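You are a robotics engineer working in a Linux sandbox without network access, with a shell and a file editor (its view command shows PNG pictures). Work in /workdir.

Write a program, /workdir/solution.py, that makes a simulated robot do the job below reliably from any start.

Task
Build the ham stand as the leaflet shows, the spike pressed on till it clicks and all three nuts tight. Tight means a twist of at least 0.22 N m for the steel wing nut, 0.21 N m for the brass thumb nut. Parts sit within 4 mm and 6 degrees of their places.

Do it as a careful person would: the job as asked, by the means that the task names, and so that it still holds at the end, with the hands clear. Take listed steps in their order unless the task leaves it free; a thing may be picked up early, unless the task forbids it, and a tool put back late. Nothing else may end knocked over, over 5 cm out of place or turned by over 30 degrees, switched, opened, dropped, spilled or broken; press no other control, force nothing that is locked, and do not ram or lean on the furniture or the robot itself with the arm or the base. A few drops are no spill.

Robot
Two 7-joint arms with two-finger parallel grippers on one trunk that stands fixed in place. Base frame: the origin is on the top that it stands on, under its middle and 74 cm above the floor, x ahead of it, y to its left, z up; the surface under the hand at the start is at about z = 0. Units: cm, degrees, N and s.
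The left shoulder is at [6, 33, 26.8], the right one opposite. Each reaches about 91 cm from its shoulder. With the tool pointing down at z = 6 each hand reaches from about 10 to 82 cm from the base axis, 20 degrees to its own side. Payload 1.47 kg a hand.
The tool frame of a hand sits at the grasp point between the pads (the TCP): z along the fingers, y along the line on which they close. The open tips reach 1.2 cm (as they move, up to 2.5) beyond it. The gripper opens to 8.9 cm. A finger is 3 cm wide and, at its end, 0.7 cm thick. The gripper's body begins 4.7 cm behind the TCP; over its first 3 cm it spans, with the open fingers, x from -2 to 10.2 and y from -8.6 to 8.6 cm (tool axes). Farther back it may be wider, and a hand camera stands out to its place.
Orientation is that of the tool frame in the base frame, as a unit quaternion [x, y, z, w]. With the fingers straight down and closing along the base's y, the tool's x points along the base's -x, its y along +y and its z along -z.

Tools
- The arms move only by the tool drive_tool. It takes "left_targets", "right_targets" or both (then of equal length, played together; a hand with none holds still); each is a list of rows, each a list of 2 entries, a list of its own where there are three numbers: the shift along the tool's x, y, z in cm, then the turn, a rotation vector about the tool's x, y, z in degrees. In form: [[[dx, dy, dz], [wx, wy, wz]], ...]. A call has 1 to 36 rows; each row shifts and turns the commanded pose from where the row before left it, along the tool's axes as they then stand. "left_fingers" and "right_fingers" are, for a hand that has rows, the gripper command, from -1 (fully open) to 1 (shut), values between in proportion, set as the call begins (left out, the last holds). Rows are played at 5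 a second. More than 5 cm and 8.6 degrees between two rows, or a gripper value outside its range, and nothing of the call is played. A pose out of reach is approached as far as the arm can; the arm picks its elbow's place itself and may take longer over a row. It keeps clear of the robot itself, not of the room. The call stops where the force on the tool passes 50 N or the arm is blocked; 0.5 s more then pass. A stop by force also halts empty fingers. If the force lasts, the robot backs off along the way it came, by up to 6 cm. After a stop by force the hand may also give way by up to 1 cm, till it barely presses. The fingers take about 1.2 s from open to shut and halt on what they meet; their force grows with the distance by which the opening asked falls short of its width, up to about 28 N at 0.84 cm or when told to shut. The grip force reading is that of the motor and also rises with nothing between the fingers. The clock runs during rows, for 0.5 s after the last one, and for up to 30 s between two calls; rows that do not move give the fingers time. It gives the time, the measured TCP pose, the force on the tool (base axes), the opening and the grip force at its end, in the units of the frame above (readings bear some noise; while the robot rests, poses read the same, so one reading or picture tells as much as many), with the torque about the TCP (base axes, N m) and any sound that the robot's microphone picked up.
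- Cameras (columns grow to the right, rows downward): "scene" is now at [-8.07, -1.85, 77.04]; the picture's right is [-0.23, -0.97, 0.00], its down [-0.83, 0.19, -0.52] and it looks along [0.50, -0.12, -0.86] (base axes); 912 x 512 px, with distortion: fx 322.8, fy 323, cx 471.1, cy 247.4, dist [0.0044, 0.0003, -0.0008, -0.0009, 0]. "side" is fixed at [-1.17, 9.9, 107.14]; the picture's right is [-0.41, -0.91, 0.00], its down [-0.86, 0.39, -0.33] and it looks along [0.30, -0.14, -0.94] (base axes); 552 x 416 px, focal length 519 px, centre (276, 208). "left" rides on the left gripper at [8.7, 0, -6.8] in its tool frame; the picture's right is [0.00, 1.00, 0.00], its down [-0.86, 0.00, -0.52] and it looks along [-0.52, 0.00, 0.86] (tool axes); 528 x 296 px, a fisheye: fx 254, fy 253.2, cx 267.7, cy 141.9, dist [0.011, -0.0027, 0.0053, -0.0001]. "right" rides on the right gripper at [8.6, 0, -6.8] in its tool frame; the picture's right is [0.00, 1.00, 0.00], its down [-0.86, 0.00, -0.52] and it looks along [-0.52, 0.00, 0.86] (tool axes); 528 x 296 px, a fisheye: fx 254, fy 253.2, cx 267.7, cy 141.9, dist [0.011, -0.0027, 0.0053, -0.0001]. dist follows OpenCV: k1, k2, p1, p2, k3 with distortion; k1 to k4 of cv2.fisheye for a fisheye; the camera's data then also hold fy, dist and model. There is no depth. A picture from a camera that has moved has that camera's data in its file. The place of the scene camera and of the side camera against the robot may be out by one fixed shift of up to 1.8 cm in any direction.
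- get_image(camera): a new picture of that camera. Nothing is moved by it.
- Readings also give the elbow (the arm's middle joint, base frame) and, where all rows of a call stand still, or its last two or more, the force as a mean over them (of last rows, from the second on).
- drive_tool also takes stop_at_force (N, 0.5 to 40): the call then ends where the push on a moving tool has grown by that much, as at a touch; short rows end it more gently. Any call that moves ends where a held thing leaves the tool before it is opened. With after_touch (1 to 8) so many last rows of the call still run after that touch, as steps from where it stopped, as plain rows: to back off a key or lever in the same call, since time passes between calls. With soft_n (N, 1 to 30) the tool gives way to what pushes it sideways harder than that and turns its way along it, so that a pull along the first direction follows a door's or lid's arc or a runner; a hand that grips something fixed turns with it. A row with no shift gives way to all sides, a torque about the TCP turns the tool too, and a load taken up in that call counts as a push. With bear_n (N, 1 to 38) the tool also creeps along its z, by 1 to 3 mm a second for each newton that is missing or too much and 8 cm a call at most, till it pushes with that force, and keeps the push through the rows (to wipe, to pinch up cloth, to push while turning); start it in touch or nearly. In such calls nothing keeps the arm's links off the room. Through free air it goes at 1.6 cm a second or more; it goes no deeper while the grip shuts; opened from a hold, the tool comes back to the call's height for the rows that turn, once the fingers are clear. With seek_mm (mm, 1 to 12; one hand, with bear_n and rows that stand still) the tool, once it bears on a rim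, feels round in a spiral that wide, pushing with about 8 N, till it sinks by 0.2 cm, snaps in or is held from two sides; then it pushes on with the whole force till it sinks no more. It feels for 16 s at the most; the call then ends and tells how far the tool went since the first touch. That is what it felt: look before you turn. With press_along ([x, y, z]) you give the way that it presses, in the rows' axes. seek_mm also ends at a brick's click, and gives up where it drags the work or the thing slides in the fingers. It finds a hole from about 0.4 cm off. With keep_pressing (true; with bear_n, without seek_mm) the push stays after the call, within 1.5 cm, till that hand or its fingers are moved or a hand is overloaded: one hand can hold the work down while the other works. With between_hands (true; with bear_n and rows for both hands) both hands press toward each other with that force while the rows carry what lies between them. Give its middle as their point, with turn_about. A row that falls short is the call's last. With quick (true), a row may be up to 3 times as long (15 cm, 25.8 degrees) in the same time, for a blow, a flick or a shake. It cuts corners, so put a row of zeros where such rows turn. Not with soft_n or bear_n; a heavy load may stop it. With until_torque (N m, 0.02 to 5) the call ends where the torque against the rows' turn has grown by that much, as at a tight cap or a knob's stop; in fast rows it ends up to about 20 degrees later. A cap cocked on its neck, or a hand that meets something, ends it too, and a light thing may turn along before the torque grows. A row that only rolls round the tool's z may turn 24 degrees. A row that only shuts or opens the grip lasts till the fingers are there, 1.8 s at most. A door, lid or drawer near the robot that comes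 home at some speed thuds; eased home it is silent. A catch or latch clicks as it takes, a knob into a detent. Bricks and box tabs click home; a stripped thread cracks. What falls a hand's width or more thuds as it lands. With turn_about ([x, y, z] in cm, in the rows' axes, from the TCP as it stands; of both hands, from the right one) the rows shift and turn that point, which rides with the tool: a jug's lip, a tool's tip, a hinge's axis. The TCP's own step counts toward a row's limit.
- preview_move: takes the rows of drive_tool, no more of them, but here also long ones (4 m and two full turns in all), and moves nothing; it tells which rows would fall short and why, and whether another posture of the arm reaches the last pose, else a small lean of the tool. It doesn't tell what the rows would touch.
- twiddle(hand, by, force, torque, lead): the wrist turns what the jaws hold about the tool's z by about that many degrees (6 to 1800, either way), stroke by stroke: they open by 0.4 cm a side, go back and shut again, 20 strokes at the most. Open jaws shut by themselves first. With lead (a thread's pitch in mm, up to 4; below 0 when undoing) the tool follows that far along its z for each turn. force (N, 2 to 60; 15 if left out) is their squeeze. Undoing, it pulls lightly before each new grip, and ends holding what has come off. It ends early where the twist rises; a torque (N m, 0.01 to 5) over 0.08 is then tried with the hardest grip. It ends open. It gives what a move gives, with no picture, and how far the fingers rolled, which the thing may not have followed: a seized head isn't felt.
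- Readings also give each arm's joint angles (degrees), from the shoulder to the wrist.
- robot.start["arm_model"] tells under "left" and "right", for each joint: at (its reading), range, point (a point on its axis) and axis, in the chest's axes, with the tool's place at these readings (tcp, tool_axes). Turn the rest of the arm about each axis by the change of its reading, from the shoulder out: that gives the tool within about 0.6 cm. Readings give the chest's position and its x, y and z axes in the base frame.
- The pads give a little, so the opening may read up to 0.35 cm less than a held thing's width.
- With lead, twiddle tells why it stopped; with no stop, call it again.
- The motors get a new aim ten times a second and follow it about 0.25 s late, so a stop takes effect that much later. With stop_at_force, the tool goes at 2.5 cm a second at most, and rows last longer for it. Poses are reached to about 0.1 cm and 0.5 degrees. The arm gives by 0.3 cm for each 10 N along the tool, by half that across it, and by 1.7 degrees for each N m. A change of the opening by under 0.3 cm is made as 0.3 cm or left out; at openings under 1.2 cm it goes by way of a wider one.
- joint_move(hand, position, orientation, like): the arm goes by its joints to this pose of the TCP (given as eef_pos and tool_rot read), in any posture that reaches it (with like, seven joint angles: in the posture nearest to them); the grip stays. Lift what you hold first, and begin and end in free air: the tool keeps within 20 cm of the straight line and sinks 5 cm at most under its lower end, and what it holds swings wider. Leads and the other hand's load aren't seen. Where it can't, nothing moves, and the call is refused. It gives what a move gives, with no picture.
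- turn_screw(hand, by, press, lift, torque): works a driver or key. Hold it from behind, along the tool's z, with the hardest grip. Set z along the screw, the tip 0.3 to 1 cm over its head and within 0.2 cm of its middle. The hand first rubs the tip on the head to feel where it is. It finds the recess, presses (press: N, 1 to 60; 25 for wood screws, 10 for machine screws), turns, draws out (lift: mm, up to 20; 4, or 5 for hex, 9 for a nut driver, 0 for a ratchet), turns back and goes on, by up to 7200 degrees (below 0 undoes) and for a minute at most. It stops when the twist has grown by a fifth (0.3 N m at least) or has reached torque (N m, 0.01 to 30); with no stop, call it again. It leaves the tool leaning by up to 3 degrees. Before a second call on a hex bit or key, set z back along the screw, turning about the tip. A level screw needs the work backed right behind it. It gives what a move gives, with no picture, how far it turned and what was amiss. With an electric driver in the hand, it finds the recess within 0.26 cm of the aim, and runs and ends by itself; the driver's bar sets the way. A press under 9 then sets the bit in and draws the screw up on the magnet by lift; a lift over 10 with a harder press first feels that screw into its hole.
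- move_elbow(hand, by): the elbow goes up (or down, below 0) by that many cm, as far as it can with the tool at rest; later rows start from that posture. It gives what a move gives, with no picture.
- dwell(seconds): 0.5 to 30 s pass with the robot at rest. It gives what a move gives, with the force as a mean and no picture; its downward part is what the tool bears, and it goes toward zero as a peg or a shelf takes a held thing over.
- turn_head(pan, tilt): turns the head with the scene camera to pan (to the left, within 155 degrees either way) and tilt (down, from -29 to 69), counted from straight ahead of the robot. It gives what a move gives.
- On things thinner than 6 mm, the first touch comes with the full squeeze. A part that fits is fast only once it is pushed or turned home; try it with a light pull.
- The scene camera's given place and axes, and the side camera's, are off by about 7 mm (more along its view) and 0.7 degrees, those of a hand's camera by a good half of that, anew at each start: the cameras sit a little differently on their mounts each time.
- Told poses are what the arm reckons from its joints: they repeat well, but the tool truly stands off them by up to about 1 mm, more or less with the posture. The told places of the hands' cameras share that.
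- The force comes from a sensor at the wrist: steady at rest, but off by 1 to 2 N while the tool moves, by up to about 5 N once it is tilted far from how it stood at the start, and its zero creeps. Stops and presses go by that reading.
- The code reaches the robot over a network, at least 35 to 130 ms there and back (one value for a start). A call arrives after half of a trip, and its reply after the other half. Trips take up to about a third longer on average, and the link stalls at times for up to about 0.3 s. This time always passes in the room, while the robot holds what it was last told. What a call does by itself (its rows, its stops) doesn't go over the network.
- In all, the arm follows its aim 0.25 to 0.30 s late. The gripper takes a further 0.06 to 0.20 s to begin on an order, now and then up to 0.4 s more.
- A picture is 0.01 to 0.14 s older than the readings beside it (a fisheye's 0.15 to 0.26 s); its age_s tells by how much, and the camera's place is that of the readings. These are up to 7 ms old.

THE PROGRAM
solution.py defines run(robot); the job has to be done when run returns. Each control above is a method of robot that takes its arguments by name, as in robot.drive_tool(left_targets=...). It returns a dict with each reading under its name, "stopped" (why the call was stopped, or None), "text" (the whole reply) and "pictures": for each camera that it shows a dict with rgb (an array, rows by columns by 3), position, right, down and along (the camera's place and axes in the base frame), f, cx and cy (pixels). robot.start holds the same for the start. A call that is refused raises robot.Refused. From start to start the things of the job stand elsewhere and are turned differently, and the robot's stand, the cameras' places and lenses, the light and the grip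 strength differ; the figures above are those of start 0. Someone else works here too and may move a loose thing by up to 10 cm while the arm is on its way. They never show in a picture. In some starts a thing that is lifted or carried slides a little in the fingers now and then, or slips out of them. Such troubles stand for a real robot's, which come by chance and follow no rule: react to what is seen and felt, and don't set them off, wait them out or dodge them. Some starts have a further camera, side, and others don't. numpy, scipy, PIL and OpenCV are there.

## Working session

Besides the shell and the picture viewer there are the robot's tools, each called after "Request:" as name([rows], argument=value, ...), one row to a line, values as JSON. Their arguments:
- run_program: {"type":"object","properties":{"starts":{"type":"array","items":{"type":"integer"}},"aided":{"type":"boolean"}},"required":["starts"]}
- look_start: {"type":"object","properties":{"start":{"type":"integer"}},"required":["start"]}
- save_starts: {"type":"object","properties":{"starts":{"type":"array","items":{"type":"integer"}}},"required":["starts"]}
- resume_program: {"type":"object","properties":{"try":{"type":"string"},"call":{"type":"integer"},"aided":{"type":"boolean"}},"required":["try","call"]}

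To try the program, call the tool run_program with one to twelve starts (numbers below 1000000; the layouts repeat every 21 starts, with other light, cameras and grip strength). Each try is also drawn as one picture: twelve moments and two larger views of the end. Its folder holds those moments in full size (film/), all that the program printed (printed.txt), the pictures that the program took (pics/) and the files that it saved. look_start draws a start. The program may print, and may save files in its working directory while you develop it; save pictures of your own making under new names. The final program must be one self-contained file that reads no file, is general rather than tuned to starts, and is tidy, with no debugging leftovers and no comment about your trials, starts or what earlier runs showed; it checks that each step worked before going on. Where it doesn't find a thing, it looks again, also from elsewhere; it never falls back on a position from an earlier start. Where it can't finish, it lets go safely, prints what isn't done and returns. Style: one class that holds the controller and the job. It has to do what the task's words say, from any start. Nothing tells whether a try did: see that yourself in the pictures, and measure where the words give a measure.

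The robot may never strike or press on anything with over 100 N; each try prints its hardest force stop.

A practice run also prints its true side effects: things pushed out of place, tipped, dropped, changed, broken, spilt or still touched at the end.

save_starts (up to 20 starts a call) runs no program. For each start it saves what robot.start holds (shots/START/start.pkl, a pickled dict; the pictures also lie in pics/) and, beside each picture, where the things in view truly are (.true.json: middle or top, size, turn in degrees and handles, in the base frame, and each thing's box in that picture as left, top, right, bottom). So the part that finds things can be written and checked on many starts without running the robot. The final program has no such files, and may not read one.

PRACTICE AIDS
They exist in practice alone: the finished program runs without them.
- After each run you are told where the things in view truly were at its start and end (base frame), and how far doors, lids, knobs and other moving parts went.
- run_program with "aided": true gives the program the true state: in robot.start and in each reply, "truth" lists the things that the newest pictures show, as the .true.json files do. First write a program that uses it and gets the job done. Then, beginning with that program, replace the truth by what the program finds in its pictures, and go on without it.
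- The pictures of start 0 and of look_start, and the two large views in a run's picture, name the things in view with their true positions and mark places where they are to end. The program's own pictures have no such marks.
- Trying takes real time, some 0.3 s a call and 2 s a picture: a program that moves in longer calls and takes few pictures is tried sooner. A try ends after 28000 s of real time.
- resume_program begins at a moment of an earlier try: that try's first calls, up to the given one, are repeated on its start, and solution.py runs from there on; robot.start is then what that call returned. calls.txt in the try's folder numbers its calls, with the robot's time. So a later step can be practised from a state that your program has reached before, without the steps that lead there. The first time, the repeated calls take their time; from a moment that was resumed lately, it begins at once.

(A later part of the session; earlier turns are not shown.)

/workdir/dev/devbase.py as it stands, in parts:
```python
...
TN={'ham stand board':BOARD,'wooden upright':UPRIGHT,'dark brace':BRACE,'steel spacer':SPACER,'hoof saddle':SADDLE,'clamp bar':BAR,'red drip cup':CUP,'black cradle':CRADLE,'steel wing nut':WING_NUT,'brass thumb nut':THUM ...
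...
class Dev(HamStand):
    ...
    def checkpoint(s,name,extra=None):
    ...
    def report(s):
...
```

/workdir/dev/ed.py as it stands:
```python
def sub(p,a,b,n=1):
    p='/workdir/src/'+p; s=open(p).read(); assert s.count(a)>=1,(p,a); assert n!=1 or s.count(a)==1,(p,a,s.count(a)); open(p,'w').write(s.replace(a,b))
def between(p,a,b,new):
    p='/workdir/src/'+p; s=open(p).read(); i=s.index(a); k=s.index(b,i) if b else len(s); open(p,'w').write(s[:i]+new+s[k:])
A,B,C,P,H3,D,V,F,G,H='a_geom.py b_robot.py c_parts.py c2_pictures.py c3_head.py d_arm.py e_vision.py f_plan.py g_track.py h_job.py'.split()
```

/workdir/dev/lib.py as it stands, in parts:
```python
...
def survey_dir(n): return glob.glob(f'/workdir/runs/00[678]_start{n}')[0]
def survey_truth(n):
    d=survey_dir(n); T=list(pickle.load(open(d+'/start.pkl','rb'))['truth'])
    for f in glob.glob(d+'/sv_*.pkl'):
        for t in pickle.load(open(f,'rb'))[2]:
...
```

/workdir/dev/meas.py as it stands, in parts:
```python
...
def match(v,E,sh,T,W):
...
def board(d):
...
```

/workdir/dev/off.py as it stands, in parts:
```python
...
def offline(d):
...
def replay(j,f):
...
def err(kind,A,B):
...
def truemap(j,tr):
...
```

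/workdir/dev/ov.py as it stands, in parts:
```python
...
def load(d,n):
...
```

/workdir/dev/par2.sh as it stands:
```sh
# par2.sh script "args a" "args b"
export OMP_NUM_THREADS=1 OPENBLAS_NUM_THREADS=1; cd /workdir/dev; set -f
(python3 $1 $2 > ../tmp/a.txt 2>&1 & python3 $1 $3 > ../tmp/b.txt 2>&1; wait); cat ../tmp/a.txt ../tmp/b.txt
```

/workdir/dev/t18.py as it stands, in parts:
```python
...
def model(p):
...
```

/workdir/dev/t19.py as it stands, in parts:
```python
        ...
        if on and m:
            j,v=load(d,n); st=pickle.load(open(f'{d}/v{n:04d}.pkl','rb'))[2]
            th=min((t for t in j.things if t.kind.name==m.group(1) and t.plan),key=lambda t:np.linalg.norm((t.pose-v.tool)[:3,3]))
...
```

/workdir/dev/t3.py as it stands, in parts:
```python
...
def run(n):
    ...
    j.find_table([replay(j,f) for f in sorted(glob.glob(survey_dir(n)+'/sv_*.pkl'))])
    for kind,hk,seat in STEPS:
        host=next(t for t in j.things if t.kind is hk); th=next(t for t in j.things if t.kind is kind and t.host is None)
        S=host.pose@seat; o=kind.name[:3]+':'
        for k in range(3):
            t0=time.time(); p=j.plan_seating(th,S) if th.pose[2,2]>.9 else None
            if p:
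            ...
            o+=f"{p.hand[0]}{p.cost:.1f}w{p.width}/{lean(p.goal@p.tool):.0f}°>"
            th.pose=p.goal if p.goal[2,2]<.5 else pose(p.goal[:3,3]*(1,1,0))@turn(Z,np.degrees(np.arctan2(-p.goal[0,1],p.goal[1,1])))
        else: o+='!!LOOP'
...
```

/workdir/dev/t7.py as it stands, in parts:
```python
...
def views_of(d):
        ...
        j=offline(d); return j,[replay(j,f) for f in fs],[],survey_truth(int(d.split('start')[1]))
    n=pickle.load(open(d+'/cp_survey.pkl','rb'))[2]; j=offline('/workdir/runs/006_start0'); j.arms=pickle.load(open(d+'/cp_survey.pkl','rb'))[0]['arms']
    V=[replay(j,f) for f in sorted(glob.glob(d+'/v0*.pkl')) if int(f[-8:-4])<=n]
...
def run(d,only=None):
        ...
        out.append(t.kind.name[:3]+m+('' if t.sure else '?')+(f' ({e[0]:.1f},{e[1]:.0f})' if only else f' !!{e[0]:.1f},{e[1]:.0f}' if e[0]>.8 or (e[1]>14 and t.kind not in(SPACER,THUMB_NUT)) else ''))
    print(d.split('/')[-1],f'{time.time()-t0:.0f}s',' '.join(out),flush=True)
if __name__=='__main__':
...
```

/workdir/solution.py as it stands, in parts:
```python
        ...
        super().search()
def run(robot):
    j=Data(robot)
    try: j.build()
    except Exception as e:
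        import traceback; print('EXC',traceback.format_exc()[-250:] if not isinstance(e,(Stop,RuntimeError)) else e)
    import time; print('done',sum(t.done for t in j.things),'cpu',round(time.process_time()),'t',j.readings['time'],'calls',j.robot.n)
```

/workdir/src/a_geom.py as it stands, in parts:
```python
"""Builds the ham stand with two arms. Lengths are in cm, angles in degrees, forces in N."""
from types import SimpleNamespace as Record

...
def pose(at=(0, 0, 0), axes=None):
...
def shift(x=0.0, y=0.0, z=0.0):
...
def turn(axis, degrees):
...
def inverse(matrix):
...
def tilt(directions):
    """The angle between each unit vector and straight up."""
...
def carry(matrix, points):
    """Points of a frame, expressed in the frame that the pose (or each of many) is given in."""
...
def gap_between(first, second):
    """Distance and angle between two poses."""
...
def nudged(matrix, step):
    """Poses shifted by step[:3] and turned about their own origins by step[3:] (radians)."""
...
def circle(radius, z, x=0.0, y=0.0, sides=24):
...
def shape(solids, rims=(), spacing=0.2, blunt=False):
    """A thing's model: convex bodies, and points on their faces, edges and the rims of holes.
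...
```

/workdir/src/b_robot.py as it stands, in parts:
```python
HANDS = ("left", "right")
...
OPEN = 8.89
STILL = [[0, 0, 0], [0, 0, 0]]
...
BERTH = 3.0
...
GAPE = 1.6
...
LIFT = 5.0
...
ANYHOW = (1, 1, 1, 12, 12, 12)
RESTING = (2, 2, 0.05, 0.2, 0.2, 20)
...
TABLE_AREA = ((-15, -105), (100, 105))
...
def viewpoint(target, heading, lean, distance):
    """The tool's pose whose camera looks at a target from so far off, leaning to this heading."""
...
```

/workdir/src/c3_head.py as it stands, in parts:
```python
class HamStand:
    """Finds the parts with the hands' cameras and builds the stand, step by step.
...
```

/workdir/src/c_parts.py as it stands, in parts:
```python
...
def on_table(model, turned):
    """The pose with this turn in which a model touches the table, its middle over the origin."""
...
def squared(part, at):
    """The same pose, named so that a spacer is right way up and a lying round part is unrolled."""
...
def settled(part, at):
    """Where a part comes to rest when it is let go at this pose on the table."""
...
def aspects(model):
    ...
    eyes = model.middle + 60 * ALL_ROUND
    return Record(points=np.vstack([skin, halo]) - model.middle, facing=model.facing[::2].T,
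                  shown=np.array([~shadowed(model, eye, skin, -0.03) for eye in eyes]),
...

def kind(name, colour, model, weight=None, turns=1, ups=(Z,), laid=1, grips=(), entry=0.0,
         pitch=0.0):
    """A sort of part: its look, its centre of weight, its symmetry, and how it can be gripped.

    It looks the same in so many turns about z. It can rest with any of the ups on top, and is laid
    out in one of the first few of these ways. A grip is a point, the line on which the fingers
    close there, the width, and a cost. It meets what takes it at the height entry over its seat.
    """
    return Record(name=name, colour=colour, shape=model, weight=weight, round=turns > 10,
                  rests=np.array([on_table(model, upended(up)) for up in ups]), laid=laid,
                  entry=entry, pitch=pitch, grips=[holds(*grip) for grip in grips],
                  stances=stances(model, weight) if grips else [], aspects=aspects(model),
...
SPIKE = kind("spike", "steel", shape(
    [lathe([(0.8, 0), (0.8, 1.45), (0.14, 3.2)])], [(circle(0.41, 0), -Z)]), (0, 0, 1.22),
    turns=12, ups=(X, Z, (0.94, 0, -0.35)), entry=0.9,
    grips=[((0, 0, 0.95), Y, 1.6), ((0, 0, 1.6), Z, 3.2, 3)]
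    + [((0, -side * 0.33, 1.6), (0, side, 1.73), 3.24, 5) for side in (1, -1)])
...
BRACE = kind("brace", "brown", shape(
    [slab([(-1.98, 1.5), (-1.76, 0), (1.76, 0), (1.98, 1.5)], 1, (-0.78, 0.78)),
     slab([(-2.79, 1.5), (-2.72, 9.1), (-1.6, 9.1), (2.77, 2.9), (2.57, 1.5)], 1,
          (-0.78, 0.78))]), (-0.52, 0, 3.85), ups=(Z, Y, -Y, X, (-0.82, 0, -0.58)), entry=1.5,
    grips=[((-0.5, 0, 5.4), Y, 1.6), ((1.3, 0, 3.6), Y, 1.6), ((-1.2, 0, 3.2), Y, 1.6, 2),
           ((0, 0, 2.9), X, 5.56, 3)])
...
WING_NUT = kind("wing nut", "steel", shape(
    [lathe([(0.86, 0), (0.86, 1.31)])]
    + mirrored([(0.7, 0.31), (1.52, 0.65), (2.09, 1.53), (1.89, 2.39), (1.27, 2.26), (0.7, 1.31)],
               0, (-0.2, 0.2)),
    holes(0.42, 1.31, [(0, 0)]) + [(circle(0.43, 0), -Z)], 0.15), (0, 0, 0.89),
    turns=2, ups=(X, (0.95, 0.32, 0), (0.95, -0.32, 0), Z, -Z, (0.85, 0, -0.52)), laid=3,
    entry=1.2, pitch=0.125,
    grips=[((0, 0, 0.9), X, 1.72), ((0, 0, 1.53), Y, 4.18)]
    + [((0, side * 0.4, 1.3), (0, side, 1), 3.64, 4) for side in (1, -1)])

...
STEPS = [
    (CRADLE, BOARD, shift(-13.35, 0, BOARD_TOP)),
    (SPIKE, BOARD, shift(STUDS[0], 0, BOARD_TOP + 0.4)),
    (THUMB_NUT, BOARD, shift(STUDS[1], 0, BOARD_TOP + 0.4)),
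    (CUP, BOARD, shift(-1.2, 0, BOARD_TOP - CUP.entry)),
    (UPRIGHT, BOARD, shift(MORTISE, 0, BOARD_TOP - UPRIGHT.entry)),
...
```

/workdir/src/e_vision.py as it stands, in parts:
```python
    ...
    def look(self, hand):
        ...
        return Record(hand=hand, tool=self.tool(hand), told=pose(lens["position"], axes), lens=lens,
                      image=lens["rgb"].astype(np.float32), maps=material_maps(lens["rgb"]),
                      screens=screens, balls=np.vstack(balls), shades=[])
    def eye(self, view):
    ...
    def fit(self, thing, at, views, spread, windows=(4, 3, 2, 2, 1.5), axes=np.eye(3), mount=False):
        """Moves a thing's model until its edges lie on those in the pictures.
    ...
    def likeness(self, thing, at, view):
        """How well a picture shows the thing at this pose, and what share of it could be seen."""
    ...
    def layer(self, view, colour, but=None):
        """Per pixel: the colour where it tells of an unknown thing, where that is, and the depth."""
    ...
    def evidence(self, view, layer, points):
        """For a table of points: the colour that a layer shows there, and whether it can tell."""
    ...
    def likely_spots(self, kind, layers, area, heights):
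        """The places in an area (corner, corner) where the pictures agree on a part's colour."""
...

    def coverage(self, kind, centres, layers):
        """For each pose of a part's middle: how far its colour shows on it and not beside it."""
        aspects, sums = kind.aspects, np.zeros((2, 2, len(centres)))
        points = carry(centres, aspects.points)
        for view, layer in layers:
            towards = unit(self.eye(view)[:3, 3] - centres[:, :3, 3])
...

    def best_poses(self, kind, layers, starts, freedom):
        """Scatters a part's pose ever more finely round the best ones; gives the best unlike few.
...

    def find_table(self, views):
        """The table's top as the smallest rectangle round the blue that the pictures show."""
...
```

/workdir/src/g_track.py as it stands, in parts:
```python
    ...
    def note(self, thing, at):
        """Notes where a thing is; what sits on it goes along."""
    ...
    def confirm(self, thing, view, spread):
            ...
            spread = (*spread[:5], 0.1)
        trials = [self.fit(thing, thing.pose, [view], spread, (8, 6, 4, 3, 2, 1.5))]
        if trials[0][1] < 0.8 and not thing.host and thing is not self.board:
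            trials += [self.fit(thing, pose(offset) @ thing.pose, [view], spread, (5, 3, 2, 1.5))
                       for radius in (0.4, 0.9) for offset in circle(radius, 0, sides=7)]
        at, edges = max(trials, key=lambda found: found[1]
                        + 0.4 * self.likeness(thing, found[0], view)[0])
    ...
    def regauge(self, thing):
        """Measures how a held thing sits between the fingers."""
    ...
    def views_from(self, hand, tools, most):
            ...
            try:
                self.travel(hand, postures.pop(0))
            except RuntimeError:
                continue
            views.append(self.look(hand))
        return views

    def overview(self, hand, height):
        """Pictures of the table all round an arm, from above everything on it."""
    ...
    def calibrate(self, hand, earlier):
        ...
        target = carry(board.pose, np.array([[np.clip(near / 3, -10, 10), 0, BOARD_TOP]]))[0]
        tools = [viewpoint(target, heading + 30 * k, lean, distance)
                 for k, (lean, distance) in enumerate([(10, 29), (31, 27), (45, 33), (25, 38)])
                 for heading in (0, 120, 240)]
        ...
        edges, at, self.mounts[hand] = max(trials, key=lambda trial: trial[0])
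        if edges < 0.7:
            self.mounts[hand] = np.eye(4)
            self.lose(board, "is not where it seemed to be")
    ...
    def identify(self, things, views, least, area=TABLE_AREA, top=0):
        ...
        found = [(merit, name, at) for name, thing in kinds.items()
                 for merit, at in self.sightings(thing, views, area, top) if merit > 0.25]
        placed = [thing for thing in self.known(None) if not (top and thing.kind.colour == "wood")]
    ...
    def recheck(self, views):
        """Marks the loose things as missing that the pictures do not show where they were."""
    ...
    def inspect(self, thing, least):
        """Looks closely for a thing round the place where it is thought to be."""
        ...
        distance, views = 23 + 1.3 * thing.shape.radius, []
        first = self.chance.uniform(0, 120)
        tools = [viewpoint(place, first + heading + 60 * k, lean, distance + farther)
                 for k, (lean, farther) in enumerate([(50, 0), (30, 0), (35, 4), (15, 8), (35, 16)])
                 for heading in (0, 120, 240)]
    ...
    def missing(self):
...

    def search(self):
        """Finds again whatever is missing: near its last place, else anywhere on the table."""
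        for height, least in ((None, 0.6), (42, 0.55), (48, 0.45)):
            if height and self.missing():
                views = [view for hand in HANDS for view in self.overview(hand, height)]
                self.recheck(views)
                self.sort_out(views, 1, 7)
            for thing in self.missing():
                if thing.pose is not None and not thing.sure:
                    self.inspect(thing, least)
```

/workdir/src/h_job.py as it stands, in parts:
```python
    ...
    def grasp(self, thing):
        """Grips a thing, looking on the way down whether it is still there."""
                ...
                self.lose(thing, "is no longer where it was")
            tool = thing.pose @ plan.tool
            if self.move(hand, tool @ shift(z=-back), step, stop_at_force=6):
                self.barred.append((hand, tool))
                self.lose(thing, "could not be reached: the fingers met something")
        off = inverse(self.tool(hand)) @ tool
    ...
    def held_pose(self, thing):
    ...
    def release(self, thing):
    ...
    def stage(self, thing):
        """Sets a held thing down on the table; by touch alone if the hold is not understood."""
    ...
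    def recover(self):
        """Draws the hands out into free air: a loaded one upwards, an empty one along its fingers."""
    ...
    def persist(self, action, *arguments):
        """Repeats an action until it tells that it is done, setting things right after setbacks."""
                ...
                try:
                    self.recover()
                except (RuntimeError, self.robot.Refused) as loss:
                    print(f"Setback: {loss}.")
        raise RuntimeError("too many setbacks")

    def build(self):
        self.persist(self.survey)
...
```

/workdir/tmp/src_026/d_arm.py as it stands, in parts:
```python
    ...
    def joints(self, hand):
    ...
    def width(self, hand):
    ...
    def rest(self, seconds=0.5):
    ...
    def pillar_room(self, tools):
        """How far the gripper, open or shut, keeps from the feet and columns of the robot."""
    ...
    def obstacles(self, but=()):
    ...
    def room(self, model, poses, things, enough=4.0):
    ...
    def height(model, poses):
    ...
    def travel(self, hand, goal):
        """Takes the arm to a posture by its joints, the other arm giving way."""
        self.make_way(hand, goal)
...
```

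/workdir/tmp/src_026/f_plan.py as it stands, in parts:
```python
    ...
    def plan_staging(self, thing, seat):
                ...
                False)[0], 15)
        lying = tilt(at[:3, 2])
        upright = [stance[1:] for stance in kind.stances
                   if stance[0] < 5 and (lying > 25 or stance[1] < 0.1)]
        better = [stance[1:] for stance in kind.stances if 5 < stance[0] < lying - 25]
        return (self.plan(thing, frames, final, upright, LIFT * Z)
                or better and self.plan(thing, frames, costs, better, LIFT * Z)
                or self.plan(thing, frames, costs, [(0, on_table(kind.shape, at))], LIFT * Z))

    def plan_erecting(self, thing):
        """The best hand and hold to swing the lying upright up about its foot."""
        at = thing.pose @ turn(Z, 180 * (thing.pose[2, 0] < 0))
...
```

```bash
cd /workdir/dev; grep -h calibrated ../runs/02[3-6]*/log.txt | sed 's/np.float32//g' | awk '{print $4,$5,$6}' | tr '\n' ' '; python3 - <<'E'
from ed import *
between(V,'    def best_poses','    def find_table','''    def scattered(self, kind, poses, freedom, distance, angle):
        """Poses moved at random along the axes that are free, and turned about the part's middle."""
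        steps = self.chance.normal(size=poses.shape[:-2] + (6,)) * freedom * np.repeat(
            (distance * max(kind.shape.radius / 3, 0.8), angle), 3)
        return nudged(poses @ pose(kind.shape.middle), steps) @ pose(-kind.shape.middle)

    def best_poses(self, kind, layers, poses, freedom):
        """Scatters a part's pose ever more finely round the best ones; gives the best unlike few."""
        measure = pose(kind.shape.middle) * (1, 1, 1, 1 / kind.shape.radius)
        for count, distance, angle, keep in ((2000, 1, 2, 40), (1000, 0.4, 0.3, 16),
                                             (500, 0.2, 0.15, 8), (300, 0.08, 0.06, 4)):
            trials = np.vstack([poses, self.scattered(kind, np.resize(poses, (count, 4, 4)),
                                                      freedom, distance, angle)])
            scores = self.coverage(kind, trials, layers)
            order = np.argsort(-scores)[:400]
            trials, poses = trials[order[scores[order] > max(0.1, scores.max() / 2)]], []
            while len(trials) and len(poses) < keep:
                poses.append(trials[0])
                unlike = (trials[:, None] - trials[0] @ kind.symmetries) @ measure
                trials = trials[np.linalg.norm(unlike, axis=(2, 3)).min(axis=1) > 0.6]
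            if not poses:
                break
        return poses

    def rated(self, thing, at, layers, spread):
        """Fits a thing to pictures; gives how well they then show it there, and the pose."""
        windows = [window for window in (20, 15, 11, 8, 6, 4) if window < thing.shape.radius]
        at, edges = self.fit(thing, at, [view for view, _ in layers], spread, windows + [3, 2, 2])
        colour = self.coverage(thing.kind, at[None], layers)[0]
        return np.sqrt(max(colour, 0) * edges) * (self.height(thing.shape, at) > -0.4), at

    def matches(self, thing, layers, starts, freedom, spread):
        """Merits and poses of a thing round the starts; a middling best is tried from near by."""
        found = [self.rated(thing, at, layers, spread)
                 for at in self.best_poses(thing.kind, layers, starts, freedom)]
        for _ in range(8):
            merit, at = max(found, key=lambda match: match[0], default=(0, None))
            if 0.35 < merit < 0.7:
                at = self.scattered(thing.kind, at, freedom, 0.3, 0.1)
                found.append(self.rated(thing, at, layers, spread))
        return found

    def sightings(self, thing, views, area, top):
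        """What the pictures show that could be this thing: merits and poses.

        It is sought as it is laid out or, with a top, lying in any way up to that height.
        """
        kind, found = thing.kind, []
        rests = kind.rests[:None if top else kind.laid]
        layers = [(view, self.layer(view, kind.colour, thing)) for view in views]
        skins = [carry(rest, kind.shape.skin)[kind.shape.facing @ rest[2, :3] > -0.3, 2] for rest in rests]
        heights = {round(skin.max() if kind.colour == "steel" else skin.mean(), 1) for skin in skins}
        for spot in self.likely_spots(kind, layers, area, [*heights, *np.arange(2.5, top, 1.3)]):
            around = spot + circle(kind.shape.radius / 2, 0, sides=8)
            best = sorted(layers, key=lambda pair: -self.evidence(*pair, around[None])[..., 1].mean()
                          / np.linalg.norm(self.eye(pair[0])[:3, 3] - spot))[:4]
            found += self.matches(thing, best, shift(*spot[:2]) @ rests, (1, 1, 0, 0, 0, 1), RESTING)
            if top:
                found += [(0.9 * merit, at) for merit, at in self.matches(
                    thing, best, pose(spot - kind.shape.middle)[None], 1, ANYHOW)]
        return [(merit, squared(kind, at)) for merit, at in found if merit > 0.25]

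''')
sub(G,"for merit, at in self.sightings(thing, views, area, top) if merit > 0.25]","for merit, at in self.sightings(thing, views, area, top)]")
sub(V,'''    def coverage(self, kind, centres, layers):
        """For each pose of a part's middle: how far its colour shows on it and not beside it."""
        aspects, sums = kind.aspects, np.zeros((2, 2, len(centres)))
        points = carry(centres, aspects.points)
''','''    def coverage(self, kind, poses, layers):
        """For each pose of a part: how far the layers show its colour on it and not beside it."""
        aspects, sums = kind.aspects, np.zeros((2, 2, len(poses)))
        points, centres = carry(poses, aspects.points), poses @ pose(kind.shape.middle)
''')
sub(C,"np.vstack([skin, halo]) - model.middle,","np.vstack([skin, halo]),")
sub(G,"if edges < 0.7:\n            self.mounts","if edges < 0.85:\n            self.mounts")
sub(G,"        tools = [viewpoint(target, heading + 30 * k, lean, distance)\n","        first = self.chance.uniform(0, 120)\n        tools = [viewpoint(target, first + heading + 30 * k, lean, distance)\n")
E
cat > t24.py <<'E'
# drop datasets: t24.py run:k ...
from ov import *
cv2.setNumThreads(1)
for a in sys.argv[1:]:
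    d,k=a.split(':'); d='/workdir/runs/'+d; ix,Vn,Cn,tr=pickle.load(open(f'{d}/drop{k}.pkl','rb'))
    j,_=load(d,Cn[-1]); th=j.things[ix]; th.sure=False
    V=[replay(j,f'{d}/v{n:04d}.pkl') for n in Vn]; C=[replay(j,f'{d}/v{n:04d}.pkl') for n in Cn[:4]]
    c=np.array(tr['centre']); print(a,th.kind.name,c,tr.get('size'))
    for name,views,area,top in(('close',C,(c[:2]-16,c[:2]+16),9),('far',V,TABLE_AREA,7)):
        t0=time.time(); S=sorted(j.sightings(th,views,area,top),key=lambda s:-s[0]); out=[]; seen=[]
        for m,at in S:
            if any(err(th.kind,at,b)[0]<1 and err(th.kind,at,b)[1]<20 for b in seen): continue
            seen.append(at); cs=carry(at,th.shape.corners); out.append(f"{m:.2f} d{np.linalg.norm(carry(at,th.shape.middle[None])[0]-c):.1f} up{at[2,:3].round(1).tolist()} h{cs[:,2].min():.1f}")
        print('  ',name,f'{time.time()-t0:.0f}s',' | '.join(out[:4]),flush=True)
E
bash par2.sh t24.py "025_start11:0 025_start11:1 025_start3:0" "025_start6:0 025_start7:0 025_start8:0"; python3 t7.py 008_start16
```

```text
11 [(0.96), (0.68)] 11 [(0.96)]  11 [(0.95), (0.67)] 11 [(0.98)]  11 [(0.98), (0.74)] 11 [(0.96)]  11 [(0.94), (0.68)] 11 [(0.94)]  11 [(0.94), (0.67)] 11 [(0.97)]  11 [(0.95), (0.7)] 11 [(0.96)]  11 [(0.96), (0.68)] 11 [(0.96)]  11 [(0.95), (0.67)] 11 [(0.98)]  11 [(0.95), (0.7)] 11 [(0.97)]  15 [(0.93), (0.69)] 16 [(0.93)]  11 [(0.98), (0.75)] 11 [(0.96)]  11 [(0.94), (0.68)] 11 [(0.95)]  11 [(0.94), (0.67)] 11 [(0.97)]  11 [(0.95), (0.7)] 11 [(0.97)]  11 [(0.98), (0.7)] 11 [(0.97)]  11 [(0.97), (0.7)] 11 [(0.94)]  11 [(0.96), (0.69)] 9 [(0.94)]  11 [(0.96), (0.67)] 11 [(0.96)]  11 [(0.97), (0.72)] 11 [(0.96)]  11 [(0.98), (0.74)] 11 [(0.96)]  025_start11:0 spike [17.8 40.3  0.8] [1.6, 1.6, 3.2]
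   close 2s 0.69 d0.1 up[1.0, 0.0, 0.0] h0.0 | 0.59 d0.3 up[0.9, -0.0, -0.3] h-0.0 | 0.58 d1.3 up[0.9, 0.0, -0.3] h-0.1
   far 8s 0.70 d0.1 up[1.0, 0.0, 0.0] h0.0 | 0.60 d0.3 up[0.9, 0.0, -0.3] h-0.0 | 0.58 d0.4 up[0.9, 0.0, -0.5] h-0.3 | 0.55 d1.2 up[0.9, -0.0, -0.3] h0.1
025_start11:1 upright [ 45.  -18.7  12.2] [2.8, 11.2, 24.3]
   close 2s 0.81 d0.1 up[-0.0, 0.0, 1.0] h0.1 | 0.52 d1.7 up[0.0, 0.0, 1.0] h-0.0 | 0.33 d2.4 up[0.0, -0.0, 1.0] h-0.1
   far 2s 0.83 d0.0 up[-0.0, -0.0, 1.0] h0.0 | 0.45 d1.2 up[0.0, -0.0, 1.0] h-0.0 | 0.32 d7.1 up[-0.0, 1.0, 0.1] h0.0 | 0.32 d4.3 up[-0.2, 1.0, -0.0] h2.1
025_start3:0 brace [ 62.3 -34.7   0.8] [5.6, 1.6, 9.1]
   close 1s 0.82 d0.1 up[-0.0, -1.0, 0.0] h0.0 | 0.70 d1.6 up[0.0, 1.0, -0.0] h0.0 | 0.39 d0.6 up[-0.8, 0.0, -0.6] h0.0 | 0.38 d2.5 up[0.0, 1.0, -0.0] h0.0
   far 2s 0.83 d0.1 up[-0.0, -1.0, -0.0] h-0.0 | 0.73 d1.6 up[0.0, 1.0, -0.0] h-0.0 | 0.47 d0.7 up[-0.8, -0.0, -0.6] h0.0 | 0.45 d2.0 up[1.0, 0.0, -0.0] h-0.0
025_start6:0 drip cup [29.5 22.3  1.7] [8.9, 5.5, 3.4]
   close 2s 0.79 d0.2 up[-0.0, 0.0, 1.0] h-0.1 | 0.73 d0.1 up[0.0, -0.0, -1.0] h0.0 | 0.54 d0.7 up[-0.0, 1.0, 0.1] h-0.3 | 0.48 d0.8 up[0.0, 1.0, 0.1] h-0.2
   far 2s 0.82 d0.1 up[-0.0, 0.0, 1.0] h0.0 | 0.76 d0.1 up[0.0, -0.0, -1.0] h0.0 | 0.61 d0.9 up[0.0, 1.0, 0.1] h-0.1
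025_start7:0 brace [44.8 -6.4  0.8] [5.6, 1.6, 9.1]
   close 1s 0.83 d0.1 up[0.0, 1.0, 0.0] h0.0 | 0.65 d1.6 up[-0.0, -1.0, -0.0] h0.0 | 0.37 d2.9 up[-0.0, 1.0, -0.0] h0.0 | 0.36 d0.7 up[0.0, 1.0, 0.0] h-0.0
   far 2s 0.87 d0.1 up[0.0, 1.0, 0.0] h-0.0 | 0.71 d1.6 up[-0.0, -1.0, -0.0] h-0.0 | 0.49 d2.0 up[0.0, -1.0, -0.0] h0.0 | 0.45 d2.5 up[0.0, 1.0, -0.0] h-0.0
025_start8:0 spike [45.6 68.5  0.7] [1.6, 1.6, 3.2]
   close 1s 0.72 d0.1 up[0.9, -0.0, -0.3] h-0.1 | 0.53 d0.4 up[0.9, -0.0, -0.3] h0.0 | 0.42 d0.3 up[0.9, -0.0, -0.3] h-0.0
   far 9s 0.76 d0.3 up[0.9, -0.0, -0.3] h0.0 | 0.58 d49.1 up[0.0, 0.0, 1.0] h-0.0 | 0.58 d1.1 up[0.9, 0.0, -0.3] h-0.0 | 0.53 d0.8 up[0.9, 0.0, -0.3] h-0.0
008_start16 22s boa.86 lea.67 !!1.2,1 cra.76 spi.72 bra.82 dri.75 upr.80 bra.74 bra.70 sad.73 spa.76 spa.75 cla.89 win.76 win.75
```

```bash
cd /workdir/dev; cat > t25.py <<'E'
from ov import *
import re
cv2.setNumThreads(1)
for a in sys.argv[1:]:
  for d in sorted(glob.glob('/workdir/runs/'+a)):
    n=0; out=[]
    for l in open(d+'/log.txt'):
        if not l.startswith('   #'): n=int(l.split()[0])
        elif re.match(r'   # confirm (brace|cradle)',l) and os.path.exists(f'{d}/v{n:04d}.pkl'):
            j,v=load(d,n); name=l.split()[2]
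            th=min([t for t in j.things if t.kind.name==name and not t.host and t.pose is not None],key=lambda t:np.linalg.norm((t.pose-v.tool)[:2,3]))
            m=carry(th.pose,th.shape.middle[None])[0]; r=[]
            for s in (th.pose,pose(m)@turn(Z,180)@pose(-m)@th.pose):
                at,e=j.fit(th,s,[v],RESTING,(8,6,4,3,2,1.5)); r.append(f'{e:.2f}+{j.likeness(th,at,v)[0]:.1f}')
            out.append(name[0]+' '+'/'.join(r))
    print(d.split('/')[-1],' | '.join(out))
E
bash par2.sh t25.py "025_start[0-5] 026*" "025_start[6-9] 025_start1[01]"
```

```text
Traceback (most recent call last):
  File "/workdir/dev/t25.py", line 11, in <module>
    th=min([t for t in j.things if t.kind.name==name and not t.host and t.pose is not None],key=lambda t:np.linalg.norm((t.pose-v.tool)[:2,3]))
ValueError: min() iterable argument is empty
Traceback (most recent call last):
  File "/workdir/dev/t25.py", line 11, in <module>
    th=min([t for t in j.things if t.kind.name==name and not t.host and t.pose is not None],key=lambda t:np.linalg.norm((t.pose-v.tool)[:2,3]))
ValueError: min() iterable argument is empty
```

```bash
cd /workdir/dev; sed -i "s/            th=min(\[t for t in j.things if t.kind.name==name and not t.host and t.pose is not None\],key=lambda t:np.linalg.norm((t.pose-v.tool)\[:2,3\]))/            th=min([t for t in j.things if t.kind.name==name and not t.host and t.pose is not None],key=lambda t:np.linalg.norm((t.pose-v.tool)[:2,3]),default=None)\n            if th is None or np.linalg.norm((th.pose-v.tool)[:2,3])>12: continue/" t25.py; bash par2.sh t25.py "025_start[0-5] 026*" "025_start[6-9] 025_start1[01]"
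```

```text
025_start0 c 0.76+1.0/0.22+0.3 | c 0.85+1.0/0.16+0.3 | b 0.89+0.8/0.52+0.9 | b 0.91+0.7/0.31+0.8 | b 0.92+0.7/0.44+0.8 | b 0.87+0.8/0.52+0.8
025_start1 c 0.89+0.9/0.31+0.5 | c 0.89+0.5/0.25+0.2 | b 0.85+0.8/0.47+0.8 | b 0.89+0.8/0.43+0.7 | b 0.97+0.8/0.46+0.9 | b 0.89+0.8/0.60+0.8 | b 0.93+0.7/0.44+0.7 | b 0.84+0.8/0.45+0.9 | b 0.96+0.8/0.36+0.8
025_start2 c 0.78+0.9/0.24+0.3 | c 0.92+0.9/0.20+0.3 | b 0.95+0.8/0.48+0.8 | b 0.90+0.7/0.48+0.8 | b 0.87+0.8/0.46+0.8 | b 0.83+0.7/0.51+0.8
025_start3 c 0.14+-0.1/0.05+0.0 | c 0.74+1.0/0.22+0.3 | c 0.70+0.9/0.18+0.3 | b 0.87+0.8/0.43+0.9 | b 0.78+0.8/0.27+0.8 | b 0.85+0.9/0.43+0.8 | b 0.77+0.9/0.49+0.8 | b 0.81+0.8/0.38+0.7 | b 0.90+0.8/0.44+0.8 | b 0.93+0.9/0.44+0.9
025_start4 c 0.82+1.0/0.25+0.3 | c 0.91+1.0/0.18+0.3 | b 0.71+0.7/0.23+0.5 | b 0.76+1.0/0.29+0.5
025_start5 c 0.81+0.9/0.25+0.3 | c 0.91+0.9/0.21+0.3
026_start12 c 0.82+1.0/0.24+0.3 | c 0.83+0.9/0.23+0.3 | b 0.92+0.8/0.38+0.8 | b 0.93+0.8/0.33+0.8 | b 0.94+0.7/0.38+0.8 | b 0.92+0.7/0.39+0.7
026_start2 c 0.74+0.9/0.25+0.3 | c 0.90+0.9/0.20+0.3
025_start6 c 0.85+1.0/0.20+0.3 | c 0.93+0.9/0.17+0.3 | b 0.86+0.9/0.43+0.8 | b 0.89+0.7/0.61+0.8
025_start7 c 0.86+0.8/0.18+0.3 | c 0.90+0.9/0.22+0.2 | b 0.91+0.8/0.59+0.8 | b 0.89+0.7/0.55+0.6 | b 0.93+0.7/0.63+0.8 | b 0.89+0.8/0.59+0.8
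025_start8 c 0.86+0.9/0.22+0.3 | c 0.87+0.9/0.20+0.3
025_start9 c 0.80+1.0/0.19+0.3 | c 0.83+0.9/0.17+0.3 | b 0.85+0.8/0.56+0.8 | b 0.88+0.7/0.30+0.8 | b 0.86+0.9/0.31+0.8 | b 0.61+0.8/0.44+0.9 | b 0.92+0.8/0.27+0.8 | b 0.88+0.8/0.44+0.9 | b 0.91+0.7/0.43+0.7
025_start10 c 0.79+0.9/0.18+0.2 | c 0.77+1.0/0.26+0.3 | b 0.79+0.8/0.56+0.9 | b 0.73+0.8/0.30+0.7 | b 0.88+0.8/0.45+0.9 | b 0.90+0.8/0.46+0.7 | b 0.94+0.5/0.46+0.7 | b 0.90+0.8/0.53+0.9 | b 0.93+0.7/0.33+0.8 | b 0.83+0.9/0.43+0.8 | b 0.87+0.9/0.40+0.9 | b 0.96+0.8/0.34+0.8 | b 0.82+0.9/0.39+0.9 | b 0.90+0.9/0.46+0.9 | b 0.93+0.8/0.36+0.9
025_start11 c 0.77+0.9/0.20+0.2 | c 0.81+0.9/0.20+0.3 | b 0.86+0.8/0.54+0.9 | b 0.90+0.7/0.44+0.9 | b 0.89+0.8/0.44+0.8 | b 0.91+0.8/0.62+0.8 | b 0.89+0.7/0.56+0.7 | b 0.96+0.8/0.42+0.8 | b 0.95+0.7/0.44+0.8
```

```bash
cd /workdir/dev; python3 - <<'E'
from ed import *
sub(G,'''            trials += [self.fit(thing, pose(offset) @ thing.pose, [view], spread, (5, 3, 2, 1.5))
                       for radius in (0.4, 0.9) for offset in circle(radius, 0, sides=7)]
''','''            starts = [pose(offset) @ thing.pose
                      for radius in (0.4, 0.9) for offset in circle(radius, 0, sides=7)]
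            if thing.kind is BRACE and tilt(thing.pose[:3, 2]) < 3:
                starts.append(thing.pose @ turn(Z, 180))
            trials += [self.fit(thing, at, [view], spread, (5, 3, 2, 1.5)) for at in starts]
''')
between(G,'    def search',None,'''    def search(self):
        """Finds again whatever is missing: near its last place, else anywhere on the table."""
        for thing in self.missing():
            if thing.pose is not None and not thing.sure:
                self.inspect(thing, 0.6)
        for height, least in ((42, 0.55), (48, 0.45)):
            if self.missing():
                views = [view for hand in HANDS for view in self.overview(hand, height)]
                self.recheck(views)
            for thing in sorted(self.missing(), key=lambda thing: -thing.shape.radius):
                found = sorted(self.sightings(thing, views, TABLE_AREA, 7), key=lambda match: match[0])
                for _ in range(3):
                    if found and not thing.sure:
                        at = found[-1][1]
                        found = [match for match in found if gap_between(match[1], at)[0] > 12]
                        self.note(thing, at)
                        self.inspect(thing, least)
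''')
sub(H,'''            tool = thing.pose @ plan.tool
            if self.move''','''            tool = thing.pose @ plan.tool
            if np.any(np.greater(gap_between(tool, plan.pick), (2, 25))):
                raise RuntimeError(f"the {thing.kind.name} lies otherwise than it seemed")
            if self.move''')
between(H,'    def build',None,'''    def let_go(self, thing):
        """Sets a held thing down at a free spot or, failing that, on whatever is under it."""
        with suppress(RuntimeError, self.robot.Refused):
            thing.plan = self.plan_staging(thing, thing.pose) or thing.plan
            if thing.plan.goal[2, 3] < 1.1 * thing.shape.radius:
                self.stage(thing)
        if thing.hand:
            with suppress(RuntimeError, self.robot.Refused):
                self.lift(thing.hand, -self.held_pose(thing)[2, 3] - 2, 0.5, stop_at_force=3)
                self.release(thing)

    def build(self):
        """Does the leaflet's steps in their order, and tells what is left if it cannot."""
        try:
            self.persist(self.survey)
            self.report()  # DBG
            for step in STEPS:
                self.persist(self.advance, *step)
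                self.checkpoint(f"done{sum(t.done for t in self.things) - 1}")  # DBG
            print("The ham stand is built.")
        except RuntimeError as failure:
            for thing in filter(None, map(self.load, HANDS)):
                self.let_go(thing)
            left = [thing.kind.name for thing in self.things[2:] if not thing.done]
            print(f"Stopped, {failure}. Not mounted: {', '.join(left)}.")
''')
sub(A,"from types import","from contextlib import suppress\nfrom types import")
sub(H,'''            thing.plan = self.plan_staging(thing, thing.pose) or thing.plan
            if thing.plan.goal[2, 3] < 1.1 * thing.shape.radius:
                self.stage(thing)
''','''            plan = self.plan_staging(thing, thing.pose)
            if plan:
                thing.plan = plan
                self.stage(thing)
''')
sub(H,'''                try:
                    self.recover()
                except (RuntimeError, self.robot.Refused) as loss:
                    print(f"Setback: {loss}.")
        raise RuntimeError("too many setbacks")''','''                with suppress(RuntimeError, self.robot.Refused):
                    self.recover()
        raise RuntimeError("after too many setbacks")''')
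sub(H,'print(f"Stopped, {failure}.','print(f"Stopped {failure}.')
sub(D,"the other arm giving way","the other arm giving way")
sub(G,'''            try:
                self.travel(hand, postures.pop(0))
            except RuntimeError:
                continue
            views.append(self.look(hand))
''','''            with suppress(RuntimeError, self.robot.Refused):
                self.travel(hand, postures.pop(0))
                views.append(self.look(hand))
''')
open('/workdir/src/i_main.py','w').write('''

def run(robot):
    HamStand(robot).build()
''')
E
cat > mk.sh <<'E'
cd /workdir; F="src/a_geom.py src/b_robot.py src/c_parts.py src/c2_pictures.py src/c3_head.py src/d_arm.py src/e_vision.py src/f_plan.py src/g_track.py src/h_job.py"
if [ -n "$1" ]; then cat $F dev/devbase.py dev/$1 > solution.py; else cat $F src/i_main.py | grep -v '# DBG$' > solution.py; fi
python3 -c "import ast;ast.parse(open('solution.py').read())"; python3 -m pyflakes solution.py 2>/dev/null | head
E
cat > x3.py <<'E'
# real job with deliberate drops, nuts not run down
class Stop(Exception): pass
class Data(Dev):
    todrop=False; sb=0; rec=None
    def debug(s,*a):
        super().debug(*a)
        if a[0]=='DROP': s.rec.append('D')
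        if a[0]=='found' and s.rec is not None:
            tr=[np.linalg.norm(np.array(t['centre'])-a[3]) for t in s.seen if TN.get(t['name']) and TN[t['name']].name==a[1]]
            s.rec.append(f"f{a[2][1:]}"+(f"e{min(tr):.0f}" if tr and min(tr)>1 else '')+(f"h{a[5]:.0f}" if a[5]>.5 else '')+(f"t{tilt(a[4]):.0f}" if tilt(a[4])>3 else ''))
        if a[0]=='plan': s.rec.append('S' if a[3] else 's')
        if a[0]=='SETBACK' and s.rec is not None:
            s.sb+=1
            if 'left the f' not in str(a[1]): s.rec.append('['+' '.join(str(a[1]).split()[-3:])+']')
        if s.rec is not None and (s.sb>7 or len(s.rec)>24 or s.readings['time']>3200): raise Stop
    def look(s,hand):
        v=super().look(hand); s.seen=(getattr(s,'seen',[])+list(s.robot.truth or []))[-70:]; return v
    def screw(s,nut): pass
    def take(s,thing):
        if not s.todrop: return super().take(thing)
        if thing.kind in(SPIKE,WING_NUT) and thing.pose[2,2]<.9 and s.rng.random()<.5: return super().take(thing)
        s.todrop=False; mode=s.rng.choice(3,p=(.3,.45,.25)); hand=thing.plan.hand; s.rec.append('abc'[mode])
        if mode==0: s.grasp(thing); s.lift(hand,s.rng.uniform(1.5,5))
        else:
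            super().take(thing)
            if mode==2: s.travel(hand,thing.plan.end)
            else:
                s.make_way(hand,thing.plan.end); r=s.route(hand,thing.plan.end,BERTH) or s.route(hand,thing.plan.end,BERTH/4)
                if r:
                    k=s.rng.integers(len(r))
                    for q in r[:k]: s.travel(hand,q)
                    s.travel(hand,s.joints(hand)+s.rng.uniform(.15,.85)*(r[k]-s.joints(hand)))
        s.seen=[]
        s.robot.drive_tool(**{hand+'_targets':[STILL]*5,hand+'_fingers':1-2*(s.width(hand)+.7)/OPEN})
        s.set_opening(hand,0); s.rec.append('stuck'); s.regauge(thing)
def run(robot):
    import time,traceback
    j=Data(robot); j.rng=np.random.default_rng(int(abs(robot.start['left_eef_pos'][0]*1000+robot.start['right_eef_pos'][1]*100))+SEED); out=[]
    try:
        j.persist(j.survey); j.report()
        for n,step in enumerate(STEPS):
            j.todrop=j.rng.random()<PDROP; j.sb=0; j.rec=[]; out.append((f'{n}{step[0].name[:3]}@{j.robot.n}',j.rec))
            j.persist(j.advance,*step); j.checkpoint(f'done{n}')
    except Stop: print('STOP')
    except Exception: print('EXC',traceback.format_exc()[-300:])
    print('; '.join(a+' '+' '.join(r) for a,r in out if r not in(['S'],['s','S'])))
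    print('done',sum(t.done for t in j.things),'cpu',round(time.process_time()),'calls',j.robot.n)
SEED,PDROP=0,0.7
E
bash mk.sh; wc ../solution.py; bash mk.sh x3.py; python3 t21.py 2>&1 | tail -1; bash par2.sh t3.py "0 2 4 6 8 10 12 14 16 18 20" "1 3 5 7 9 11 13 15 17 19"
```

```text
  1994  12436 105057 ../solution.py
5 158 0 inf
0 30s win:r6.2w4.18/15°>r7.7w4.18/65°>R1.1 win:!!NONE
2 22s 
4 50s spi:l12.3w1.6/65°>R0.7 bra:r5.8w3.06/15°>R0.3 bra:L9.6/10°
6 40s bra:R6.1/15° bra:R6.4/35° win:r9.5w4.18/65°>R6.6
8 46s bra:l3.5w3.06/20°>L0.3 bra:L14.5/30°
10 87s dri:R9.0/20° bra:L8.6/15° bra:R6.1/10° spa:R6.4/45°
12 39s 
14 32s dri:R9.4/35°
16 34s win:r9.1w4.18/35°>r8.1w4.18/55°>L0.7
18 25s 
20 27s 
1 44s spi:l13.3w1.6/65°>r3.8w1.6/5°>R1.3 bra:l3.9w3.06/15°>R0.6 win:!!NONE
3 58s spa:R7.0/35° win:r14.9w3.64/45°>r7.5w4.18/55°>R0.7
5 38s bra:l4.2w3.06/15°>L0.3 win:r15.8w4.18/60°>L0.7
7 34s spi:l12.7w1.6/65°>R0.7
9 28s 
11 44s spi:l9.5w3.2/0°>l11.1w1.6/65°>R0.7 sad:l2.5w3.4/0°>L0.7 win:l14.4w4.18/70°>L0.7 win:l15.4w4.18/60°>L0.7
13 23s spi:r12.1w1.6/65°>L0.7
15 36s 
17 45s spi:l2.0w1.6/0°>l8.3w1.6/65°>L0.7
19 48s bra:l3.7w3.06/10°>L0.3 bra:R6.4/45° win:r18.6w4.18/65°>R1.3
```

```bash
cd /workdir/dev; cat > t26.py <<'E'
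from off import *
for n in map(int,sys.argv[1:]):
    j=offline(survey_dir(n)); truemap(j,survey_truth(n))
    j.find_table([replay(j,f) for f in sorted(glob.glob(survey_dir(n)+'/sv_*.pkl'))])
    for kind,hk,seat in STEPS[:-2]:
        host=next(t for t in j.things if t.kind is hk); th=next(t for t in j.things if t.kind is kind and t.host is None); th.pose=host.pose@seat; th.host=host
    print(n,'board',j.board.pose[:3,3].round(1),j.board.pose[:2,0].round(2),'leaflet',j.things[1].pose[:3,3].round(1))
    for th in j.things[-2:]:
      base=th.pose@inverse(WING_NUT.rests[0])
      for r in range(3):
        th.pose=base@WING_NUT.rests[r]
        print(' nut',r,th.pose[:3,3].round(1),th.pose[:3,2].round(2),end=' ')
        for grip in WING_NUT.grips:
            tk=j.leans((th.pose@WING_NUT.symmetries)@grip.tools[:,None],grip.width).min(axis=1); ch=np.flatnonzero(np.isfinite(tk))
            picks=((th.pose@WING_NUT.symmetries)@grip.tools[ch][:,None]).reshape(-1,4,4); picks=picks[np.isfinite(j.leans(picks,grip.width))]
            if len(picks):
                pr=j.pillar_room(picks); rm=j.room(j.hand_shape(grip.width+GAPE),picks,j.obstacles([th]),1)
                print(f'| w{grip.width} n{len(picks)} pillar{(pr>.3).sum()} ({pr.max():.1f}) room{(rm>.25).sum()} both{((pr>.3)&(rm>.25)).sum()}',[int(np.isfinite(j.pickups(h,th,grip,ch)[0]).sum()) for h in HANDS],end=' ')
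        print()
      th.pose=base@WING_NUT.rests[0]
E
bash par2.sh t26.py 0 1; grep -n "^def survey" -A6 lib.py | head -30
```

```text
0 board [ 27.6 -13.5   0. ] [-0.05 -1.  ] leaflet [ 61.8 -14.9   0. ]
 nut 0 [ 22.  -39.7   0.9] [-1.    0.07  0.  ] | w4.18 n168 pillar92 (5.8) room168 both92 [0, 32] | w3.64 n168 pillar106 (6.2) room158 both96 [0, 16] | w3.64 n168 pillar106 (6.2) room158 both96 [0, 16] 
 nut 1 [ 22.  -39.3   0.9] [-0.97 -0.25  0.  ] 
 nut 2 [ 21.9 -40.1   0.9] [-0.92  0.38  0.  ] 
 nut 0 [ 12.9 -24.4   0.9] [-0.97  0.22  0.  ] | w4.18 n168 pillar0 (-2.1) room98 both0 [0, 0] | w3.64 n168 pillar8 (1.1) room162 both5 [0, 0] | w3.64 n168 pillar8 (1.1) room162 both5 [0, 0] 
 nut 1 [ 12.9 -24.    0.9] [-1.  -0.1  0. ] 
 nut 2 [ 12.7 -24.7   0.9] [-0.85  0.52  0.  ] 
1 board [21.9  6.4  0. ] [-0.05 -1.  ] leaflet [59.8 14.2  0. ]
 nut 0 [ 26.9 -50.1   0.9] [-0.66  0.75  0.  ] | w4.18 n168 pillar168 (8.0) room168 both168 [0, 144] | w3.64 n168 pillar168 (8.0) room168 both168 [0, 163] | w3.64 n168 pillar168 (8.0) room168 both168 [0, 163] 
 nut 1 [ 27.1 -49.8   0.9] [-0.86  0.51  0.  ] 
 nut 2 [ 26.6 -50.3   0.9] [-0.38  0.92  0.  ] 
 nut 0 [  8.9 -23.4   0.9] [ 0.99 -0.16  0.  ] | w4.18 n168 pillar0 (-2.2) room168 both0 [0, 0] | w3.64 n168 pillar0 (0.1) room165 both0 [0, 0] | w3.64 n168 pillar0 (0.1) room165 both0 [0, 0] 
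 nut 1 [  8.9 -23.8   0.9] [0.99 0.17 0.  ] 
 nut 2 [  9.  -23.    0.9] [ 0.89 -0.46  0.  ] 
8:def survey_dir(n): return glob.glob(f'/workdir/runs/00[678]_start{n}')[0]
9:def survey_truth(n):
10-    d=survey_dir(n); T=list(pickle.load(open(d+'/start.pkl','rb'))['truth'])
11-    for f in glob.glob(d+'/sv_*.pkl'):
12-        for t in pickle.load(open(f,'rb'))[2]:
13-            if t['name'] in TN and not any(u['name']==t['name'] and u['centre']==t['centre'] for u in T): T.append(t)
14-    return [t for t in T if t['name'] in TN]
```

```bash
cd /workdir/dev; python3 - <<'E'
from ed import *
sub(C,"grips=[((0, 0, 0.9), X, 1.72), ((0, 0, 1.53), Y, 4.18)]\n","grips=[((0, 0, 0.9), X, 1.72), ((0, 0, 1.53), Y, 4.18), ((0, 0, 1.16), Z, 2.33, 2)]\n")
sub(C,"laid=3,\n    entry=1.2,","laid=3,\n    alike=(19, -19), entry=1.2,")
sub(C,"(-0.82, 0, -0.58)), entry=1.5","(-0.82, 0, -0.58)), alike=(180,), entry=1.5")
sub(C,'''laid=1, grips=(), entry=0.0,
         pitch=0.0):''','''laid=1, alike=(), grips=(),
         entry=0.0, pitch=0.0):''')
sub(C,'''    It looks the same in so many turns about z. It can rest with any of the ups on top, and is laid
    out in one of the first few of these ways. A grip is a point, the line on which the fingers
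    close there, the width, and a cost. It meets what takes it at the height entry over its seat.
''','''    It looks the same in so many turns about z, and from afar much alike at some other angles. It
    can rest with any of the ups on top, and is laid out in one of the first few of these ways. A
    grip is a point, the line on which the fingers close there, the width, and a cost. It meets
    what takes it at the height entry over its seat.
''')
sub(C,"                  entry=entry, pitch=pitch, grips","                  alike=alike, entry=entry, pitch=pitch, grips")
between(G,"        trials = [self.fit(thing, thing.pose, [view], spread, (8,","        at, edges = max(","""        trials = [self.fit(thing, thing.pose @ turn(Z, angle), [view], spread, (8, 6, 4, 3, 2, 1.5))
                  for angle in (0, *thing.kind.alike)]
        if max(edges for _, edges in trials) < 0.8 and thing is not self.board:
            trials += [self.fit(thing, pose(offset) @ thing.pose, [view], spread, (5, 3, 2, 1.5))
                       for radius in (0.4, 0.9) for offset in circle(radius, 0, sides=7)]
""")
sub(H,"            if np.any(np.greater(gap_between(tool, plan.pick), (2, 25))):\n","""            if (np.any(np.greater(gap_between(tool, plan.pick), (2, 25)))
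                    or self.height(self.hand_shape(self.width(hand)), tool) < 0):
""")
between(F,"        lying = tilt(at[:3, 2])","    def plan_erecting","""        lying = tilt(at[:3, 2])
        upright = [stance[1:] for stance in kind.stances
                   if stance[0] < 5 and (lying > 25 or stance[1] < 0.1)]
        better = [stance[1:] for stance in kind.stances if 5 < stance[0] < lying - 25]
        same = [stance[1:] for stance in kind.stances if abs(stance[0] - lying) < 25 and stance[1] < 0.1]
        return (self.plan(thing, frames, final, upright, LIFT * Z)
                or better and self.plan(thing, frames, costs, better, LIFT * Z)
                or self.plan(thing, frames, costs, same + [(4, on_table(kind.shape, at))], LIFT * Z))

""")
E
python3 - <<'E'
s=open('/workdir/dev/t3.py').read()
s=s.replace("th.pose=p.goal if p.goal[2,2]<.5 else pose(p.goal[:3,3]*(1,1,0))@turn(Z,np.degrees(np.arctan2(-p.goal[0,1],p.goal[1,1])))","th.pose=settled(kind,p.goal)").replace("for k in range(3):","for k in range(4):")
s=s.replace("    for kind,hk,seat in STEPS:\n","    for t in j.things[-2:]: t.pose=t.pose@turn(Z,int(os.environ.get('ROLL',0)))\n    for kind,hk,seat in STEPS:\n")
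open('/workdir/dev/t3.py','w').write(s)
E
bash par2.sh t3.py "0 3 19" "1 11"; export ROLL=19; bash par2.sh t3.py "0 2" "1 5"; python3 -c "
from off import *
print([(round(s[0]),round(s[1],1),s[2][2,:3].round(1).tolist()) for s in WING_NUT.stances if s[1]<.3])
print(settled(WING_NUT,WING_NUT.rests[0])[2], settled(WING_NUT,WING_NUT.rests[1])[2])"
```

```text
0 44s win:r6.2w4.18/15°>r7.7w4.18/65°>R1.1 win:l11.6w2.33/40°>r6.9w4.18/65°>R0.7
3 63s spa:R7.0/35° win:r14.9w3.64/45°>r7.5w4.18/55°>R0.7
19 44s bra:l3.7w3.06/10°>L0.3 bra:R6.4/45° win:r18.6w4.18/65°>R1.3
1 58s spi:l13.3w1.6/65°>r3.8w1.6/5°>R1.3 bra:l3.9w3.06/15°>R0.6 win:r13.6w2.33/25°>l7.8w4.18/50°>L0.7
11 48s spi:l9.5w3.2/0°>l11.1w1.6/65°>R0.7 sad:l2.5w3.4/0°>L0.7 win:l14.4w4.18/70°>L0.7 win:l15.4w4.18/60°>L0.7
0 30s win:r18.8w2.33/27°>R1.1 win:l11.0w2.33/20°>r6.9w4.18/65°>R0.7
2 21s win:r17.2w2.33/67°>R3.6 win:r18.3w2.33/67°>R0.8
1 50s spi:l13.3w1.6/65°>r3.8w1.6/5°>R1.3 bra:l3.9w3.06/15°>R0.6 win:r18.4w2.33/67°>L0.8 win:r14.2w2.33/45°>l8.1w4.18/65°>L0.7
5 40s bra:l4.2w3.06/15°>L0.3 win:l21.5w2.33/65°>R1.0 win:r7.8w2.33/10°>r8.6w4.18/65°>L0.7
[(0, np.float64(0.0), [0.0, 0.0, 1.0]), (180, np.float64(0.0), [0.0, 0.0, -1.0]), (0, np.float64(0.0), [0.0, 0.0, 1.0]), (90, np.float64(0.0), [-1.0, 0.0, 0.0]), (180, np.float64(0.0), [-0.0, 0.0, -1.0]), (90, np.float64(0.0), [1.0, 0.0, -0.0])]
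[1.   0.   0.   0.86] [0.95 0.32 0.   0.86]
```

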